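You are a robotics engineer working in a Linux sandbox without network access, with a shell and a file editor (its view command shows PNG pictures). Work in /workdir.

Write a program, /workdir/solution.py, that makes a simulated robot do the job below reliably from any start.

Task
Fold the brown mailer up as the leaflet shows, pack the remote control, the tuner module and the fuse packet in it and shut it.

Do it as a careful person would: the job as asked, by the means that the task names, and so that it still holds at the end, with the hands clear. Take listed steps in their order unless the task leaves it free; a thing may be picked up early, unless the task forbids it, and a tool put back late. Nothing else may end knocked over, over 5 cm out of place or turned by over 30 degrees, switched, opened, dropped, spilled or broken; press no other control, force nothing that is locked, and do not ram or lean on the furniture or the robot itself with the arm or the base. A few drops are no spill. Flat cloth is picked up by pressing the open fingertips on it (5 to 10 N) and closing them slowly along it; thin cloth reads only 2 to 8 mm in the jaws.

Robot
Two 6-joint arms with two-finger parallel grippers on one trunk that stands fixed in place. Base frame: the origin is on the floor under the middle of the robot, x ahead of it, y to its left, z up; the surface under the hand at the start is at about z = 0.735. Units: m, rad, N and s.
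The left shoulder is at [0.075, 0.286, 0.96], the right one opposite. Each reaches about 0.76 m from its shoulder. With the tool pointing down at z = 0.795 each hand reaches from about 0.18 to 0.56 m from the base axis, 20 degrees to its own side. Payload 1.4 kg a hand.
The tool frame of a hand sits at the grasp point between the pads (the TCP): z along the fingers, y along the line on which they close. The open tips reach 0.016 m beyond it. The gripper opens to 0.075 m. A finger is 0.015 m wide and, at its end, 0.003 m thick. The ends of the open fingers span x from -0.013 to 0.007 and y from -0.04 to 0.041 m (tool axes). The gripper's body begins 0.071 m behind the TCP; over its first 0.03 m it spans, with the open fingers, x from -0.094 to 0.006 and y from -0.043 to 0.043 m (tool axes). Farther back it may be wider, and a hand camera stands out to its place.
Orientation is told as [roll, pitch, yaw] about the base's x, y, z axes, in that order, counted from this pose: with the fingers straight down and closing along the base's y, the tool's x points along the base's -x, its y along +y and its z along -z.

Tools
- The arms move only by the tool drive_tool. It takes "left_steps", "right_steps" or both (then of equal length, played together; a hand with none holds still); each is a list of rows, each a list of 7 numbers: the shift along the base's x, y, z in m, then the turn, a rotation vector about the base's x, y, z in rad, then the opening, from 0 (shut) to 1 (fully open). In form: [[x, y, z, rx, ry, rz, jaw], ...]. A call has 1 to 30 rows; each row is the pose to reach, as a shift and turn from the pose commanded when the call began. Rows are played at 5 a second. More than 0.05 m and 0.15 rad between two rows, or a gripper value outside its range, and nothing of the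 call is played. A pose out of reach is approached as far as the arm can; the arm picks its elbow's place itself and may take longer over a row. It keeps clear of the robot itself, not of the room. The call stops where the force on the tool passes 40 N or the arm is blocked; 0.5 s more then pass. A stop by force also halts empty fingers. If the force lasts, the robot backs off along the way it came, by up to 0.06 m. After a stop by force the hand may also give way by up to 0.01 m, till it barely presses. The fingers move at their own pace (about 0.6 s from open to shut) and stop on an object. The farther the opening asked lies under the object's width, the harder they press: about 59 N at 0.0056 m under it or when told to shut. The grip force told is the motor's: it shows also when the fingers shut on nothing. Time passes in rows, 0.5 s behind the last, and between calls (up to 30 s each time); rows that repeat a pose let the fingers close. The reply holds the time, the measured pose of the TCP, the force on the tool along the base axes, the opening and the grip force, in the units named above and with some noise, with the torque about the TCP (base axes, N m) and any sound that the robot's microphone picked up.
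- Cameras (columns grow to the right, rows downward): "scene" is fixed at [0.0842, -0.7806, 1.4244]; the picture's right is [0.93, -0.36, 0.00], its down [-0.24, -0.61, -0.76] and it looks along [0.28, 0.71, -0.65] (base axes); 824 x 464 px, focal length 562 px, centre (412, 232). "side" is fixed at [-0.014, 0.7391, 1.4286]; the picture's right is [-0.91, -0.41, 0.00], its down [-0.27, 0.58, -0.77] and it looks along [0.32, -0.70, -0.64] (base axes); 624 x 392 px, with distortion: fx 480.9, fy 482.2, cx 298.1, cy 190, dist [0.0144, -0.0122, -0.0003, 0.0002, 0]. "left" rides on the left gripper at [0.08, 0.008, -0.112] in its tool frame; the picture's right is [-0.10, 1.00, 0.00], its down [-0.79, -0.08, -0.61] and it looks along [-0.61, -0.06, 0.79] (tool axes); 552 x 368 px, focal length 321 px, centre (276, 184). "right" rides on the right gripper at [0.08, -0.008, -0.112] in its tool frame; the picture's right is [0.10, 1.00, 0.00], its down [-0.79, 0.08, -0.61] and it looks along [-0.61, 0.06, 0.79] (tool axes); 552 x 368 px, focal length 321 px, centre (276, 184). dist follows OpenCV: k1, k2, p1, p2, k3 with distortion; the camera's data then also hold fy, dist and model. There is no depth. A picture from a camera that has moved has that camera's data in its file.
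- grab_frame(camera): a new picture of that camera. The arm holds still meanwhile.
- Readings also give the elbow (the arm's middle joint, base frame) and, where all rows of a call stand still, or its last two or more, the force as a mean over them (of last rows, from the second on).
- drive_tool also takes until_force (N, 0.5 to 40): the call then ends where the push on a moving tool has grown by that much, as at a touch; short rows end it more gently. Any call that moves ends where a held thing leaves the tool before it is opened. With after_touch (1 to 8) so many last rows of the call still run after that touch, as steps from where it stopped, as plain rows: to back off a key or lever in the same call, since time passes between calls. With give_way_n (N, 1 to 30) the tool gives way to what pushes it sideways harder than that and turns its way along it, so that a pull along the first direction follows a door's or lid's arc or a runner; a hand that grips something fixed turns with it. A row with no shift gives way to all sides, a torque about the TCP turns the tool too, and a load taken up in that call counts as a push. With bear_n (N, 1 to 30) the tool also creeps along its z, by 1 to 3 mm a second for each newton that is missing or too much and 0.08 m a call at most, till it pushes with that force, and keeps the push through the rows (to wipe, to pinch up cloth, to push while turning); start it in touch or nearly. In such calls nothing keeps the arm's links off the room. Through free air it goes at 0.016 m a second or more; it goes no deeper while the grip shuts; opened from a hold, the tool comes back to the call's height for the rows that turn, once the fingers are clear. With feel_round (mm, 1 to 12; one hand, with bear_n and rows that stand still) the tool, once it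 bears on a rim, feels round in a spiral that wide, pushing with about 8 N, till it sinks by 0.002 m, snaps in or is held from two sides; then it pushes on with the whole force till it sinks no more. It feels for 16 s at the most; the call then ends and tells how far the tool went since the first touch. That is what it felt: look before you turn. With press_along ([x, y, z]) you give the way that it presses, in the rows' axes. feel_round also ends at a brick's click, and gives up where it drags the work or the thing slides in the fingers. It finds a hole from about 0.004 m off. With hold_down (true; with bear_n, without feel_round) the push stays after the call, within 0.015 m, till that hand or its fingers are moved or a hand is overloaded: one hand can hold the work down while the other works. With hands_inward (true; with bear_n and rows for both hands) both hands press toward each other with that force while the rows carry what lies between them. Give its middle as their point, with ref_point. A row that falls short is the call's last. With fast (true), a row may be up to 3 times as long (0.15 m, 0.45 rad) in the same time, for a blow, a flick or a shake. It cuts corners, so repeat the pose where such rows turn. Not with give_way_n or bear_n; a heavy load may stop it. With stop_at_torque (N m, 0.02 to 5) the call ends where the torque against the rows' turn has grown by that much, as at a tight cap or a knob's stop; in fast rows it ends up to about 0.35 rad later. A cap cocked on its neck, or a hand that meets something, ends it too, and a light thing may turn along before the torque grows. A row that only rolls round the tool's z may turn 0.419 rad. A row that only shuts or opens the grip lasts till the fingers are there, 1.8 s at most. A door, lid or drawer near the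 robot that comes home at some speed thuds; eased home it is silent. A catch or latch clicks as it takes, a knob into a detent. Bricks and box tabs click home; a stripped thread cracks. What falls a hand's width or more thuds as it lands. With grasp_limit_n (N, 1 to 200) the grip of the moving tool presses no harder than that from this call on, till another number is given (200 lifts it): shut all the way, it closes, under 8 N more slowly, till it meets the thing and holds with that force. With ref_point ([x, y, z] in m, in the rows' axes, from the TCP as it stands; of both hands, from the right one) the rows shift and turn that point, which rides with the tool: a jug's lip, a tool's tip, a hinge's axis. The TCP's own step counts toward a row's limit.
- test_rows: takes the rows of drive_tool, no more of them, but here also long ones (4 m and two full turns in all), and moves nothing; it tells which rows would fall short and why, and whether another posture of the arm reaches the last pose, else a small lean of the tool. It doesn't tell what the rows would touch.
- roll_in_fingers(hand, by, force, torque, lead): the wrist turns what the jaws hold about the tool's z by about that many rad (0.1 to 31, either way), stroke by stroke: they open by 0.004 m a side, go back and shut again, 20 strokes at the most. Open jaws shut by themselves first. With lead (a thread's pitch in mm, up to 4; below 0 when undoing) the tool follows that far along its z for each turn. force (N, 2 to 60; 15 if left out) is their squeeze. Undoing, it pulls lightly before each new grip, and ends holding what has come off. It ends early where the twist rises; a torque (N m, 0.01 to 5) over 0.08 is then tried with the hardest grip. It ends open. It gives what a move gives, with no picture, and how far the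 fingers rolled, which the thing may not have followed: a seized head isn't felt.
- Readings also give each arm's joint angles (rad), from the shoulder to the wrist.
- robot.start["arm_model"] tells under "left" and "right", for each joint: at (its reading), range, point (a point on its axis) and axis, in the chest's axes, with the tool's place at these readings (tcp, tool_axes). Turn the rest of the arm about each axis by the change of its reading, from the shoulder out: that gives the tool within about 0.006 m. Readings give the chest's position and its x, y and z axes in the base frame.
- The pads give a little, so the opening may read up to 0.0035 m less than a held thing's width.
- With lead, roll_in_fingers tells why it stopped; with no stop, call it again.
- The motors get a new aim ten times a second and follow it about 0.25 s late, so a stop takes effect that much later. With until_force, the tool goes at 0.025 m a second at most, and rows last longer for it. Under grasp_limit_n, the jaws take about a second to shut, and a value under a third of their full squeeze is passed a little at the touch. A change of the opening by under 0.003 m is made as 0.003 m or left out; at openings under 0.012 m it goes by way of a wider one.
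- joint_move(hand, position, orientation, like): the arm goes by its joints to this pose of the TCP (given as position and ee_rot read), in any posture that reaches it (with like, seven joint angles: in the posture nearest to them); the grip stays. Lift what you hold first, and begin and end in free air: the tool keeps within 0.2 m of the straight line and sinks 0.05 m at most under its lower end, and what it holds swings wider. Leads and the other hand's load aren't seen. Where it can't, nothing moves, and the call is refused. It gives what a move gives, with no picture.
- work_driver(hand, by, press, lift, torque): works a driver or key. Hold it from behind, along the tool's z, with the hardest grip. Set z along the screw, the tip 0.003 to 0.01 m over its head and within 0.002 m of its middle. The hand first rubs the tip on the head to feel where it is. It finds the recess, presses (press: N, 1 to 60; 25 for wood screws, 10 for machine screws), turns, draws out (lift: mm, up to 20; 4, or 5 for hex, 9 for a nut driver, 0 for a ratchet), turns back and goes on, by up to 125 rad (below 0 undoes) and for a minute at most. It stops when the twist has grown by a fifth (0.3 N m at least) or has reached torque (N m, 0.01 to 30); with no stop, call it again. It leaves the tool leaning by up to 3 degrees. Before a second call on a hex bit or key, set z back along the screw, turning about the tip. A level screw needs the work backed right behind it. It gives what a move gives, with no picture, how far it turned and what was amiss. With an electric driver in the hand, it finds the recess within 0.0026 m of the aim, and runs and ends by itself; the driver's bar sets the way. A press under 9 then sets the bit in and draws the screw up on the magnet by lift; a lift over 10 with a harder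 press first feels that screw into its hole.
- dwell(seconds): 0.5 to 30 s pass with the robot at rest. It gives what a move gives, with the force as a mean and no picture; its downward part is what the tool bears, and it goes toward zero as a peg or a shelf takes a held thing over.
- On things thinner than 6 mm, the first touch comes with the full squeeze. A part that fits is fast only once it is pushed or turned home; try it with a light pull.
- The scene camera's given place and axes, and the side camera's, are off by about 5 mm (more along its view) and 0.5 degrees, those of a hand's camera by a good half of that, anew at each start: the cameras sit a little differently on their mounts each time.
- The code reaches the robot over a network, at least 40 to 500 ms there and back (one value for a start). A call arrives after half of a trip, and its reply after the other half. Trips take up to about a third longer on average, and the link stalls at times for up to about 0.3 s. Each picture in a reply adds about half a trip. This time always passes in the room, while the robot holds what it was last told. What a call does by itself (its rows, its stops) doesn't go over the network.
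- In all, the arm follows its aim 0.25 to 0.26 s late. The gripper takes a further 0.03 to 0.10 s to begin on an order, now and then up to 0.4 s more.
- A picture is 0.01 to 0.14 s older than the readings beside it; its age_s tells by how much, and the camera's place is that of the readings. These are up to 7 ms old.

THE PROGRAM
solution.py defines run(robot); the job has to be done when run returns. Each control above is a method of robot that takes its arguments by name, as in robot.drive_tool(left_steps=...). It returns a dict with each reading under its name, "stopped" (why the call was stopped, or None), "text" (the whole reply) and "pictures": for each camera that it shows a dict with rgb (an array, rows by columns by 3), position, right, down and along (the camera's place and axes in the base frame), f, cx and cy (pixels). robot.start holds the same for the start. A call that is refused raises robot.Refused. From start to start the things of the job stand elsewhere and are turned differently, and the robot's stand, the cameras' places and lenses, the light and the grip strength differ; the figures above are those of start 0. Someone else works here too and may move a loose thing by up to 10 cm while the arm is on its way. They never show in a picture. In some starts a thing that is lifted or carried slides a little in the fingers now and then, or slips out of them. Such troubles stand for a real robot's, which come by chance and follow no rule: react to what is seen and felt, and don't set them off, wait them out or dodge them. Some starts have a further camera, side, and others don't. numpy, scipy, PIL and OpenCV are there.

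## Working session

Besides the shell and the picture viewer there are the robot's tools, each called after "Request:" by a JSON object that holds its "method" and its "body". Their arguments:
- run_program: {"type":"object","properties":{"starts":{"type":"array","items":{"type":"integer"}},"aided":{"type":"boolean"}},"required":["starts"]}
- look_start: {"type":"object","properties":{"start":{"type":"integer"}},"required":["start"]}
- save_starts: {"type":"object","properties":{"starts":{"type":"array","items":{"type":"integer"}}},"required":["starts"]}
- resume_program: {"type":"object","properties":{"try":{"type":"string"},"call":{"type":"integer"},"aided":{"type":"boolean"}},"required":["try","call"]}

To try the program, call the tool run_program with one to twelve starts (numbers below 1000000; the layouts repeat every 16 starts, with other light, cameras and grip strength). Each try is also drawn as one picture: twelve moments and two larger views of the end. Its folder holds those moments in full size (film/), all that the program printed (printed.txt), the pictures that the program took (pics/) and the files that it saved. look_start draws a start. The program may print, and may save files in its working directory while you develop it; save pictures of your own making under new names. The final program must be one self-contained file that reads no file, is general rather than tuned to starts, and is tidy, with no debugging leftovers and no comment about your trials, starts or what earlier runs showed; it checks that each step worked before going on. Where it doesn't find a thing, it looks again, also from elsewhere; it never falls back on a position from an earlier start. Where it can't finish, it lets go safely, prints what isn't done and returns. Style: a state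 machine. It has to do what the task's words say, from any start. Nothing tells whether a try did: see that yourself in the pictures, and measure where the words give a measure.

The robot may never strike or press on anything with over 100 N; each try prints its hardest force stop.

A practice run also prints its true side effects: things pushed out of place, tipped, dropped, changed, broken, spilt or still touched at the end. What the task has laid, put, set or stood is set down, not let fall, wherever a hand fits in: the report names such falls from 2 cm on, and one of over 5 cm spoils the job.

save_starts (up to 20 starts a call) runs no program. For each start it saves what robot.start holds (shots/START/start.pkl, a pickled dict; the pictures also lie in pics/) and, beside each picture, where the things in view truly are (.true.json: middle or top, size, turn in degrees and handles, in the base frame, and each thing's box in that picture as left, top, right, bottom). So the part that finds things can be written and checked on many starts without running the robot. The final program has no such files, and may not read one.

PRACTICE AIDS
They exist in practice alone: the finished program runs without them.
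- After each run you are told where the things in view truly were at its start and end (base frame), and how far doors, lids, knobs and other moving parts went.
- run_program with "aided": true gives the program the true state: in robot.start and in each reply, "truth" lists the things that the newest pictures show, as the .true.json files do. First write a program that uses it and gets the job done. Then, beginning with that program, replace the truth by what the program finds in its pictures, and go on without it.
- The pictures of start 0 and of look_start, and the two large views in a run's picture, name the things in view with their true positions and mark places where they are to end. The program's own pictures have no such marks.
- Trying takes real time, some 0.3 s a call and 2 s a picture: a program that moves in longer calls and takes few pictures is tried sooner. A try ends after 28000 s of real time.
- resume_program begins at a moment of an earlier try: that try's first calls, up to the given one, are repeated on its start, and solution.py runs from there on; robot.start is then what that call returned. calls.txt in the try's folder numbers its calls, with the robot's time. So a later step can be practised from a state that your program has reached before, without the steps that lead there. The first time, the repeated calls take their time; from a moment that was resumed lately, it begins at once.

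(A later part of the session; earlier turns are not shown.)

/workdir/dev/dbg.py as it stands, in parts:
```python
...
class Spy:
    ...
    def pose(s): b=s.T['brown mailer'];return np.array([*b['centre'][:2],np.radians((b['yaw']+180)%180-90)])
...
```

Request:
{"method": "run_program", "body": {"starts": [8,3,0,10], "aided": true}}

```text
start 8: the program ran to its end; ended at 254 s after 146 calls; force stops 0; side effects: pk mailer right inner is still touched; pk mailer left side is still touched; pk mailer left inner is still touched; picture: runs/013_start8/film.png
truly, at the start (base frame, m): brown mailer middle [0.36, 0.005, 0.747], turned -90.0 degrees; remote control middle [0.419, 0.387, 0.754], turned -159.0 degrees; brown mailer inside top [0.364, 0.005, 0.749], turned -90.0 degrees; tuner module middle [0.575, -0.282, 0.754], turned 179.0 degrees; fuse packet middle [0.358, -0.346, 0.754], turned -142.0 degrees; brown mailer left front ear middle [0.269, 0.124, 0.747], turned to -0.0 degrees (shut 90.0, open 0.0); brown mailer right front ear middle [0.271, -0.116, 0.747], turned to -0.0 degrees (shut 90.0, open 0.0); brown mailer right wall top middle [0.362, -0.168, 0.747], turned to -0.0 degrees (shut 90.0, open 0.0); brown mailer right outer wall middle [0.361, -0.129, 0.747], turned to 0.0 degrees (shut 90.0, open 0.0); brown mailer right inner wall middle [0.362, -0.206, 0.747], turned to -0.0 degrees (shut 90.0, open 0.0); brown mailer front wall middle [0.269, 0.004, 0.747], turned to 0.0 degrees (shut 90.0, open 0.0); brown mailer left outer wall middle [0.359, 0.139, 0.747], turned to 0.0 degrees (shut 90.0, open 0.0); brown mailer left wall top middle [0.359, 0.178, 0.747], turned to -0.0 degrees (shut 90.0, open 0.0); brown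 mailer left inner wall middle [0.359, 0.216, 0.747], turned to -0.0 degrees (shut 90.0, open 0.0); brown mailer right back ear middle [0.452, -0.115, 0.747], turned to 0.0 degrees (shut 90.0, open 0.0); brown mailer left back ear middle [0.45, 0.125, 0.747], turned to 0.0 degrees (shut 90.0, open 0.0)
truly, at the end (base frame, m): brown mailer middle [0.398, 0.008, 0.747], turned -88.0 degrees; remote control middle [0.419, 0.387, 0.754], turned -159.0 degrees; brown mailer inside top [0.402, 0.008, 0.749], turned -88.0 degrees; tuner module middle [0.575, -0.282, 0.754], turned 179.0 degrees; fuse packet middle [0.358, -0.346, 0.754], turned -142.0 degrees; brown mailer left inner wall middle [0.394, 0.131, 0.857], turned to 7.4 degrees (shut 90.0, open 0.0); brown mailer left wall top middle [0.394, 0.122, 0.82], turned to -7.3 degrees (shut 90.0, open 0.0); brown mailer right inner wall middle [0.402, -0.147, 0.785], turned to 39.1 degrees (shut 90.0, open 0.0); brown mailer right front ear middle [0.356, -0.087, 0.788], turned to 92.5 degrees (shut 90.0, open 0.0); brown mailer left outer wall middle [0.394, 0.114, 0.782], turned to 77.8 degrees (shut 90.0, open 0.0); brown mailer right outer wall middle [0.402, -0.126, 0.747], turned to -0.1 degrees (shut 90.0, open 0.0); brown mailer right wall top middle [0.403, -0.162, 0.751], turned to 77.3 degrees (shut 90.0, open 0.0); brown mailer left front ear middle [0.351, 0.103, 0.788], turned to 86.0 degrees (shut 90.0, open 0.0); brown mailer right back ear middle [0.468, -0.086, 0.788], turned to 88.3 degrees (shut 90.0, open 0.0); brown mailer left back ear middle [0.462, 0.108, 0.788], turned to 82.2 degrees (shut 90.0, open 0.0); brown mailer front wall middle [0.329, 0.006, 0.781], turned to 70.5 degrees (shut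 90.0, open 0.0)
truly, parts that move: brown mailer left front ear turns from 90 (shut) to 0 (open) degrees: -0 at the start, -3 to 172 on the way, 86 at the end; brown mailer right front ear turns from 90 (shut) to 0 (open) degrees: -0 at the start, -3 to 172 on the way, 92.5 at the end; brown mailer right wall top turns from 90 (shut) to 0 (open) degrees: -0 at the start, -0 to 86.4 on the way, 77.3 at the end; brown mailer right outer wall turns from 90 (shut) to 0 (open) degrees: 0 at the start, -0.5 to 91.3 on the way, -0.1 at the end; brown mailer right inner wall turns from 90 (shut) to 0 (open) degrees: -0 at the start, -0 to 40 on the way, 39.1 at the end; brown mailer front wall turns from 90 (shut) to 0 (open) degrees: 0 at the start, 0 to 136.3 on the way, 70.5 at the end; brown mailer left outer wall turns from 90 (shut) to 0 (open) degrees: 0 at the start, 0 to 77.8 on the way, 77.8 at the end; brown mailer left wall top turns from 90 (shut) to 0 (open) degrees: -0 at the start, -7.3 to 4.4 on the way, -7.3 at the end

start 3: the program ran to its end; ended at 135 s after 78 calls; force stops 0; side effects: pk mailer front is still touched; pk mailer left front ear is still touched; picture: runs/013_start3/film.png
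truly, at the start (base frame, m): brown mailer middle [0.362, 0.1, 0.747], turned -90.0 degrees; remote control middle [0.403, 0.491, 0.754], turned 94.0 degrees; brown mailer inside top [0.366, 0.1, 0.749], turned -90.0 degrees; tuner module middle [0.561, -0.256, 0.754], turned 95.0 degrees; fuse packet middle [0.282, -0.236, 0.754], turned 47.0 degrees; brown mailer right wall top middle [0.362, -0.073, 0.747], turned to -0.0 degrees (shut 90.0, open 0.0); brown mailer right inner wall middle [0.362, -0.111, 0.747], turned to -0.0 degrees (shut 90.0, open 0.0); brown mailer left outer wall middle [0.362, 0.234, 0.747], turned to 0.0 degrees (shut 90.0, open 0.0); brown mailer right outer wall middle [0.362, -0.034, 0.747], turned to 0.0 degrees (shut 90.0, open 0.0); brown mailer left front ear middle [0.271, 0.22, 0.747], turned to -0.0 degrees (shut 90.0, open 0.0); brown mailer left wall top middle [0.362, 0.273, 0.747], turned to -0.0 degrees (shut 90.0, open 0.0); brown mailer right front ear middle [0.271, -0.02, 0.747], turned to -0.0 degrees (shut 90.0, open 0.0); brown mailer left back ear middle [0.453, 0.221, 0.747], turned to 0.0 degrees (shut 90.0, open 0.0); brown mailer left inner wall middle [0.362, 0.311, 0.747], turned to -0.0 degrees (shut 90.0, open 0.0); brown mailer front wall middle [0.27, 0.1, 0.747], turned to 0.0 degrees (shut 90.0, open 0.0); brown mailer back wall middle [0.454, 0.1, 0.747], turned to -0.0 degrees (shut 90.0, open 0.0)
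truly, at the end (base frame, m): brown mailer middle [0.368, 0.097, 0.747], turned -89.0 degrees; remote control middle [0.403, 0.491, 0.754], turned 94.0 degrees; brown mailer inside top [0.372, 0.097, 0.749], turned -89.0 degrees; tuner module middle [0.561, -0.256, 0.754], turned 95.0 degrees; fuse packet middle [0.282, -0.236, 0.754], turned 47.0 degrees; brown mailer left front ear middle [0.313, 0.166, 0.782], turned to 172.0 degrees (shut 90.0, open 0.0); brown mailer front wall middle [0.31, 0.096, 0.783], turned to 87.0 degrees (shut 90.0, open 0.0); brown mailer right front ear middle [0.312, -0.024, 0.781], turned to -1.1 degrees (shut 90.0, open 0.0); brown mailer left outer wall middle [0.366, 0.231, 0.747], turned to 0.0 degrees (shut 90.0, open 0.0); brown mailer right outer wall middle [0.371, -0.037, 0.747], turned to 0.0 degrees (shut 90.0, open 0.0); brown mailer left wall top middle [0.365, 0.27, 0.748], turned to 5.0 degrees (shut 90.0, open 0.0); brown mailer right wall top middle [0.372, -0.076, 0.748], turned to 5.7 degrees (shut 90.0, open 0.0); brown mailer left inner wall middle [0.365, 0.304, 0.764], turned to 22.9 degrees (shut 90.0, open 0.0); brown mailer left back ear middle [0.457, 0.194, 0.773], turned to 88.3 degrees (shut 90.0, open 0.0); black work board middle [0.442, 0.1, 0.74], turned -90.0 degrees; brown mailer right back ear middle [0.461, 0.004, 0.773], turned to 89.8 degrees (shut 90.0, open 0.0)
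truly, parts that move: brown mailer right wall top turns from 90 (shut) to 0 (open) degrees: -0 at the start, -0 to 20 on the way, 5.7 at the end; brown mailer right inner wall turns from 90 (shut) to 0 (open) degrees: -0 at the start, -0 to 47.1 on the way, 19.7 at the end; brown mailer left outer wall turns from 90 (shut) to 0 (open) degrees: 0 at the start, 0 to 0.4 on the way, 0 at the end; brown mailer right outer wall turns from 90 (shut) to 0 (open) degrees: 0 at the start, 0 to 0.1 on the way, 0 at the end; brown mailer left front ear turns from 90 (shut) to 0 (open) degrees: -0 at the start, -1.8 to 172 on the way, 172 at the end; brown mailer left wall top turns from 90 (shut) to 0 (open) degrees: -0 at the start, -0 to 18.2 on the way, 5 at the end; brown mailer right front ear turns from 90 (shut) to 0 (open) degrees: -0 at the start, -1.8 to -0 on the way, -1.1 at the end; brown mailer left back ear turns from 90 (shut) to 0 (open) degrees: 0 at the start, 0 to 88.7 on the way, 88.3 at the end

start 0: the program ran to its end; ended at 295 s after 150 calls; force stops 0; side effects: none; picture: runs/013_start0/film.png
truly, at the start (base frame, m): brown mailer middle [0.317, -0.02, 0.747], turned -90.0 degrees; remote control middle [0.418, 0.393, 0.754], turned 67.0 degrees; brown mailer inside top [0.321, -0.02, 0.749], turned -90.0 degrees; tuner module middle [0.506, -0.393, 0.754], turned 96.0 degrees; fuse packet middle [0.272, -0.408, 0.754], turned -114.0 degrees; brown mailer left front ear middle [0.226, 0.1, 0.747], turned to -0.0 degrees (shut 90.0, open 0.0); brown mailer left outer wall middle [0.317, 0.114, 0.747], turned to 0.0 degrees (shut 90.0, open 0.0); brown mailer left wall top middle [0.317, 0.153, 0.747], turned to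 -0.0 degrees (shut 90.0, open 0.0); brown mailer front wall middle [0.225, -0.02, 0.747], turned to 0.0 degrees (shut 90.0, open 0.0); brown mailer left inner wall middle [0.317, 0.191, 0.747], turned to -0.0 degrees (shut 90.0, open 0.0); brown mailer right inner wall middle [0.317, -0.231, 0.747], turned to -0.0 degrees (shut 90.0, open 0.0); brown mailer left back ear middle [0.408, 0.1, 0.747], turned to 0.0 degrees (shut 90.0, open 0.0); brown mailer right wall top middle [0.317, -0.193, 0.747], turned to -0.0 degrees (shut 90.0, open 0.0); brown mailer right outer wall middle [0.317, -0.154, 0.747], turned to 0.0 degrees (shut 90.0, open 0.0); black work board middle [0.397, -0.02, 0.74], turned -90.0 degrees; brown mailer back wall middle [0.409, -0.02, 0.747], turned to -0.0 degrees (shut 90.0, open 0.0)
truly, at the end (base frame, m): brown mailer middle [0.358, -0.064, 0.747], turned -89.0 degrees; remote control middle [0.418, 0.393, 0.754], turned 67.0 degrees; brown mailer inside top [0.362, -0.064, 0.749], turned -89.0 degrees; tuner module middle [0.506, -0.393, 0.754], turned 96.0 degrees; fuse packet middle [0.272, -0.408, 0.754], turned -114.0 degrees; brown mailer left inner wall middle [0.356, 0.108, 0.809], turned to 24.3 degrees (shut 90.0, open 0.0); brown mailer right inner wall middle [0.359, -0.18, 0.841], turned to 68.4 degrees (shut 90.0, open 0.0); brown mailer right wall top middle [0.359, -0.201, 0.811], turned to 2.0 degrees (shut 90.0, open 0.0); brown mailer left wall top middle [0.356, 0.104, 0.771], turned to 46.4 degrees (shut 90.0, open 0.0); brown mailer left front ear middle [0.297, 0.051, 0.784], turned to 35.0 degrees (shut 90.0, open 0.0); brown mailer right outer wall middle [0.359, -0.181, 0.778], turned to 58.8 degrees (shut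 90.0, open 0.0); brown mailer right front ear middle [0.308, -0.158, 0.79], turned to 93.0 degrees (shut 90.0, open 0.0); brown mailer left outer wall middle [0.357, 0.069, 0.758], turned to 16.4 degrees (shut 90.0, open 0.0); brown mailer right back ear middle [0.426, -0.158, 0.789], turned to 89.5 degrees (shut 90.0, open 0.0); brown mailer left back ear middle [0.425, 0.036, 0.788], turned to 80.9 degrees (shut 90.0, open 0.0); brown mailer right lid wing middle [0.514, -0.176, 0.826], turned to 0.1 degrees (shut 90.0, open 0.0)
truly, parts that move: brown mailer left front ear turns from 90 (shut) to 0 (open) degrees: -0 at the start, -2.7 to 52.1 on the way, 35 at the end; brown mailer left outer wall turns from 90 (shut) to 0 (open) degrees: 0 at the start, 0 to 39.5 on the way, 16.4 at the end; brown mailer left wall top turns from 90 (shut) to 0 (open) degrees: -0 at the start, -0.1 to 80.6 on the way, 46.4 at the end; brown mailer front wall turns from 90 (shut) to 0 (open) degrees: 0 at the start, 0 to 136 on the way, 62.1 at the end; brown mailer left inner wall turns from 90 (shut) to 0 (open) degrees: -0 at the start, -0 to 54.5 on the way, 24.3 at the end; brown mailer right inner wall turns from 90 (shut) to 0 (open) degrees: -0 at the start, -0 to 115.1 on the way, 68.4 at the end; brown mailer left back ear turns from 90 (shut) to 0 (open) degrees: 0 at the start, 0 to 88.1 on the way, 80.9 at the end; brown mailer right wall top turns from 90 (shut) to 0 (open) degrees: -0 at the start, -7.1 to 16.6 on the way, 2 at the end

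start 10: the program ran to its end; ended at 167 s after 94 calls; force stops 0; side effects: pk mailer front is still touched; pk mailer left front ear is still touched; picture: runs/013_start10/film.png
truly, at the start (base frame, m): brown mailer middle [0.461, -0.034, 0.747], turned -90.0 degrees; remote control middle [0.477, 0.343, 0.754], turned 27.0 degrees; brown mailer inside top [0.465, -0.034, 0.749], turned -90.0 degrees; tuner module middle [0.625, -0.382, 0.754], turned 97.0 degrees; fuse packet middle [0.419, -0.42, 0.754], turned -88.0 degrees; brown mailer right front ear middle [0.37, -0.154, 0.747], turned to -0.0 degrees (shut 90.0, open 0.0); brown mailer right inner wall middle [0.461, -0.245, 0.747], turned to -0.0 degrees (shut 90.0, open 0.0); brown mailer right wall top middle [0.461, -0.207, 0.747], turned to -0.0 degrees (shut 90.0, open 0.0); brown mailer right outer wall middle [0.461, -0.168, 0.747], turned to 0.0 degrees (shut 90.0, open 0.0); brown mailer front wall middle [0.369, -0.034, 0.747], turned to 0.0 degrees (shut 90.0, open 0.0); brown mailer right back ear middle [0.551, -0.154, 0.747], turned to 0.0 degrees (shut 90.0, open 0.0); brown mailer left inner wall middle [0.461, 0.177, 0.747], turned to -0.0 degrees (shut 90.0, open 0.0); brown mailer left wall top middle [0.461, 0.139, 0.747], turned to -0.0 degrees (shut 90.0, open 0.0); black work board middle [0.541, -0.034, 0.74], turned -90.0 degrees; brown mailer back wall middle [0.553, -0.034, 0.747], turned to -0.0 degrees (shut 90.0, open 0.0); brown mailer left front ear middle [0.37, 0.086, 0.747], turned to -0.0 degrees (shut 90.0, open 0.0)
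truly, at the end (base frame, m): brown mailer middle [0.396, -0.032, 0.747], turned -93.0 degrees; remote control middle [0.477, 0.343, 0.754], turned 27.0 degrees; brown mailer inside top [0.4, -0.032, 0.749], turned -93.0 degrees; tuner module middle [0.625, -0.382, 0.754], turned 97.0 degrees; fuse packet middle [0.42, -0.42, 0.754], turned -88.0 degrees; brown mailer left front ear middle [0.344, 0.04, 0.782], turned to 171.7 degrees (shut 90.0, open 0.0); brown mailer right front ear middle [0.358, -0.124, 0.783], turned to 92.9 degrees (shut 90.0, open 0.0); brown mailer front wall middle [0.337, -0.03, 0.783], turned to 86.7 degrees (shut 90.0, open 0.0); brown mailer left outer wall middle [0.402, 0.102, 0.747], turned to 0.0 degrees (shut 90.0, open 0.0); brown mailer right outer wall middle [0.39, -0.166, 0.747], turned to 0.1 degrees (shut 90.0, open 0.0); brown mailer left wall top middle [0.403, 0.141, 0.748], turned to 3.4 degrees (shut 90.0, open 0.0); brown mailer left inner wall middle [0.405, 0.175, 0.763], turned to 22.9 degrees (shut 90.0, open 0.0); brown mailer right wall top middle [0.388, -0.205, 0.748], turned to 5.1 degrees (shut 90.0, open 0.0); brown mailer left back ear middle [0.49, 0.059, 0.773], turned to 89.7 degrees (shut 90.0, open 0.0); brown mailer right back ear middle [0.482, -0.131, 0.773], turned to 89.8 degrees (shut 90.0, open 0.0); brown mailer back wall middle [0.488, -0.036, 0.747], turned to 0.0 degrees (shut 90.0, open 0.0)
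truly, parts that move: brown mailer right front ear turns from 90 (shut) to 0 (open) degrees: -0 at the start, -2.1 to 172 on the way, 92.9 at the end; brown mailer right inner wall turns from 90 (shut) to 0 (open) degrees: -0 at the start, -0 to 51.6 on the way, 22.1 at the end; brown mailer right wall top turns from 90 (shut) to 0 (open) degrees: -0 at the start, -0 to 18.8 on the way, 5.1 at the end; brown mailer right outer wall turns from 90 (shut) to 0 (open) degrees: 0 at the start, 0 to 0.2 on the way, 0.1 at the end; brown mailer front wall turns from 90 (shut) to 0 (open) degrees: 0 at the start, 0 to 135.7 on the way, 86.7 at the end; brown mailer right back ear turns from 90 (shut) to 0 (open) degrees: 0 at the start, 0 to 90.2 on the way, 89.8 at the end; brown mailer left inner wall turns from 90 (shut) to 0 (open) degrees: -0 at the start, -0 to 52.7 on the way, 22.9 at the end; brown mailer left wall top turns from 90 (shut) to 0 (open) degrees: -0 at the start, -0.1 to 15.3 on the way, 3.4 at the end
```

```bash
cd /workdir && cat > dev/lg.sh <<'E'
# lg.sh RUN [lines]: compact logs of all starts of a run
for d in /workdir/runs/$1*; do echo "-- $(basename $d)"; sed -E 's/ l\([^)]*\)F\([^)]*\) r\([^)]*\)F\([^)]*\)//; s/<module>/./; s/\(the readings.*//; s/; the commanded pose.*//' $d/log.txt | grep -v '==' | grep -vE '^[0-9]+ \. \([^)]*\) -?[0-9]+ $' | tail -n ${2:-99} | cut -c1-250; done
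E
sh dev/lg.sh 013
```

```text
-- 013_start0
15 offset (5,11,0)
42 back_ear (371,-21,0) -1 rbe=21
52 back_ear (371,-21,0) -1 rbe=89
61 pry_side (371,-21,0) -1 ri=25 rt=4
80 back_ear (371,-21,0) -1 lbe=20
89 back_ear (371,-21,0) -1 lbe=88
99 pry_side (371,-21,0) -1 lt=3 li=25
110 front_wall (375,-19,0) -3 front=4
118 front_wall (375,-19,0) -3 front=23
128 front_wall (375,-19,0) -3 front=76
138 . (375,-19,0) -3 front=86
149 front_ear (376,-19,0) -3 rfe=93
159 . (375,-19,1) -3 front=74
166 . (374,-19,0) -3 front=86
176 front_ear (374,-19,0) -3 lfe=35
182 . (374,-20,1) -3 front=73 rfe=78
206 raise_back (375,-16,1) 0 lbe=70 back=28 rbe=69
211 raise_back (376,-17,0) 1 
217 . (376,-17,0) 1 back=87
229 lift_side (373,-18,1) 2 lfe=41 lo=26 lt=26 front=60 rbe=72
241 roll_side (380,-45,1) 3 lfe=35 lo=20 lt=69 li=11 lbe=81 rbe=80
248 . (366,-61,3) 3 lo=9 lt=79 back=40 rbe=89
261 lift_side (365,-63,3) 2 li=8 ri=20 ro=36 rfe=83
286 roll_side (366,-63,0) 2 ri=114 rt=-6 ro=100 rbe=102 rfe=109
294 . (358,-64,0) 1 lo=16 lt=46 li=24 ri=68 rt=2 ro=59 rbe=90 rfe=93
-- 013_start10
14 offset (-1,16,0)
42 back_ear (392,-34,0) 0 rbe=20
51 back_ear (392,-34,0) 0 rbe=90
60 pry_side (392,-34,0) 0 ri=22 rt=5
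77 back_ear (392,-34,0) 0 lbe=19
86 back_ear (392,-34,0) 0 lbe=90
95 pry_side (392,-34,0) 0 li=23 lt=3
106 front_wall (396,-33,0) -2 front=8
113 front_wall (396,-33,0) -2 front=28
123 front_wall (396,-33,0) -2 front=76
132 . (396,-33,0) -2 front=86
142 front_ear (397,-32,0) -2 rfe=93
152 . (397,-30,0) -3 front=72
158 . (395,-31,0) -2 front=86
166 ! stopped in row 29 (left hand): the held thing left the tool
166 TROUBLE Trouble('a move was cut short') ['front_ear', 'go', 'move']
166 run (396,-32,0) -3 lfe=172
-- 013_start3
14 offset (2,11,0)
30 back_ear (362,100,0) 0 lbe=20
39 back_ear (362,100,0) 0 lbe=88
48 pry_side (362,100,0) 0 lt=5 li=23
65 back_ear (362,100,0) 0 rbe=16
73 back_ear (362,100,0) 0 rbe=90
83 pry_side (362,100,0) 0 rt=6 ri=20
93 front_wall (366,99,0) 2 
100 front_wall (367,99,0) 2 front=21
107 front_wall (367,98,0) 2 front=29
117 front_wall (367,98,0) 2 front=76
127 . (367,98,0) 2 front=86
135 ! stopped in row 30 (left hand): the held thing left the tool
135 TROUBLE Trouble('a move was cut short') ['front_ear', 'go', 'move']
135 run (368,97,0) 1 lfe=172
-- 013_start8
13 offset (-8,10,0)
29 back_ear (360,5,0) 0 lbe=22
38 back_ear (360,5,0) 0 lbe=87
46 pry_side (360,5,0) 0 lt=4 li=23
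63 back_ear (361,5,0) 0 rbe=18
72 back_ear (361,5,0) 0 rbe=88
81 pry_side (361,5,0) 0 rt=4 ri=23
92 front_wall (367,3,0) 3 front=7
99 front_wall (367,3,0) 3 front=24
109 front_wall (367,3,0) 3 front=76
118 . (367,3,0) 3 front=86
128 front_ear (367,2,0) 3 lfe=93
136 . (368,1,0) 3 front=70
144 . (367,2,0) 3 front=86
153 front_ear (368,3,0) 4 rfe=93
159 . (363,5,1) 3 lfe=73 front=75
182 raise_back (393,4,1) 0 rbe=68 lbe=69 back=28
198 raise_back (398,3,1) 1 back=42
202 raise_back (399,1,1) 2 
207 . (399,2,1) 2 rfe=100 back=86
219 lift_side (398,3,0) 2 rfe=93 ro=78 ri=18 front=72
229 roll_side (397,6,0) 1 rt=86 ro=-0 ri=40 rbe=88
248 lift_side (398,8,0) 2 lfe=85 lo=78 li=19 lbe=80 back=39
254 ! stopped in row 18 (left hand): the held thing left the tool
254 TROUBLE Trouble('a move was cut short') ['roll_side', 'go', 'move']
254 run (398,8,0) 2 rt=77 lt=-7 li=7 lbe=82
```

```bash
cd /workdir; ls; ls dev runs; wc -l dev/*.py
```

```text
dev
m_scene.png
pics
runs
shots
solution.py
start0
t1.py
t2.py
v.png
v2.png
dev:
arm.py
ba.py
build.sh
dbg.py
ed.py
em.py
em2.py
exp1.py
exp2.py
exp3.py
exp4.py
exp5.py
exp6.py
exp7.py
exp8.py
fake.py
film.py
fit0.pkl
fit0.py
fit1.pkl
fr.py
frc.py
k1.py
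kin.py
lg.sh
many.sh
mk.py
model.py
mos.png
mosaic.py
mot0.py
ops.py
pr.py
pv.py
real.py
runner.py
s1.py
s2.py
seq.py
st.py
sur.py
tl.py
tr.py
tr2.py
tv.py
vis.py

runs:
002_start0
003_start0
003_start8
004_start8
006_start11
006_start12
006_start13
006_start5
006_start7
006_start8
007_start0
007_start11
007_start12
007_start13
007_start5
007_start6
007_start7
007_start8
008_start0
008_start11
008_start12
008_start5
008_start8
009_start11
009_start12
009_start13
009_start14
009_start8
010_start11
010_start12
010_start13
010_start8
011_start11
011_start12
011_start13
011_start14
011_start8
012_start11
012_start3
012_start8
012_start9
013_start0
013_start10
013_start3
013_start8
   246 dev/arm.py
    24 dev/ba.py
    34 dev/dbg.py
    11 dev/ed.py
    26 dev/em.py
    26 dev/em2.py
    47 dev/exp1.py
    34 dev/exp2.py
    52 dev/exp3.py
    64 dev/exp4.py
    38 dev/exp5.py
    37 dev/exp6.py
    38 dev/exp7.py
    62 dev/exp8.py
    15 dev/fake.py
     3 dev/film.py
    62 dev/fit0.py
    19 dev/fr.py
    16 dev/frc.py
    10 dev/k1.py
   101 dev/kin.py
     7 dev/mk.py
    46 dev/model.py
    20 dev/mosaic.py
    53 dev/mot0.py
   221 dev/ops.py
    18 dev/pr.py
    15 dev/pv.py
    13 dev/real.py
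    16 dev/runner.py
    18 dev/s1.py
     5 dev/s2.py
    14 dev/seq.py
    14 dev/st.py
   146 dev/sur.py
    12 dev/tl.py
    28 dev/tr.py
    19 dev/tr2.py
    17 dev/tv.py
   166 dev/vis.py
  1813 total
```

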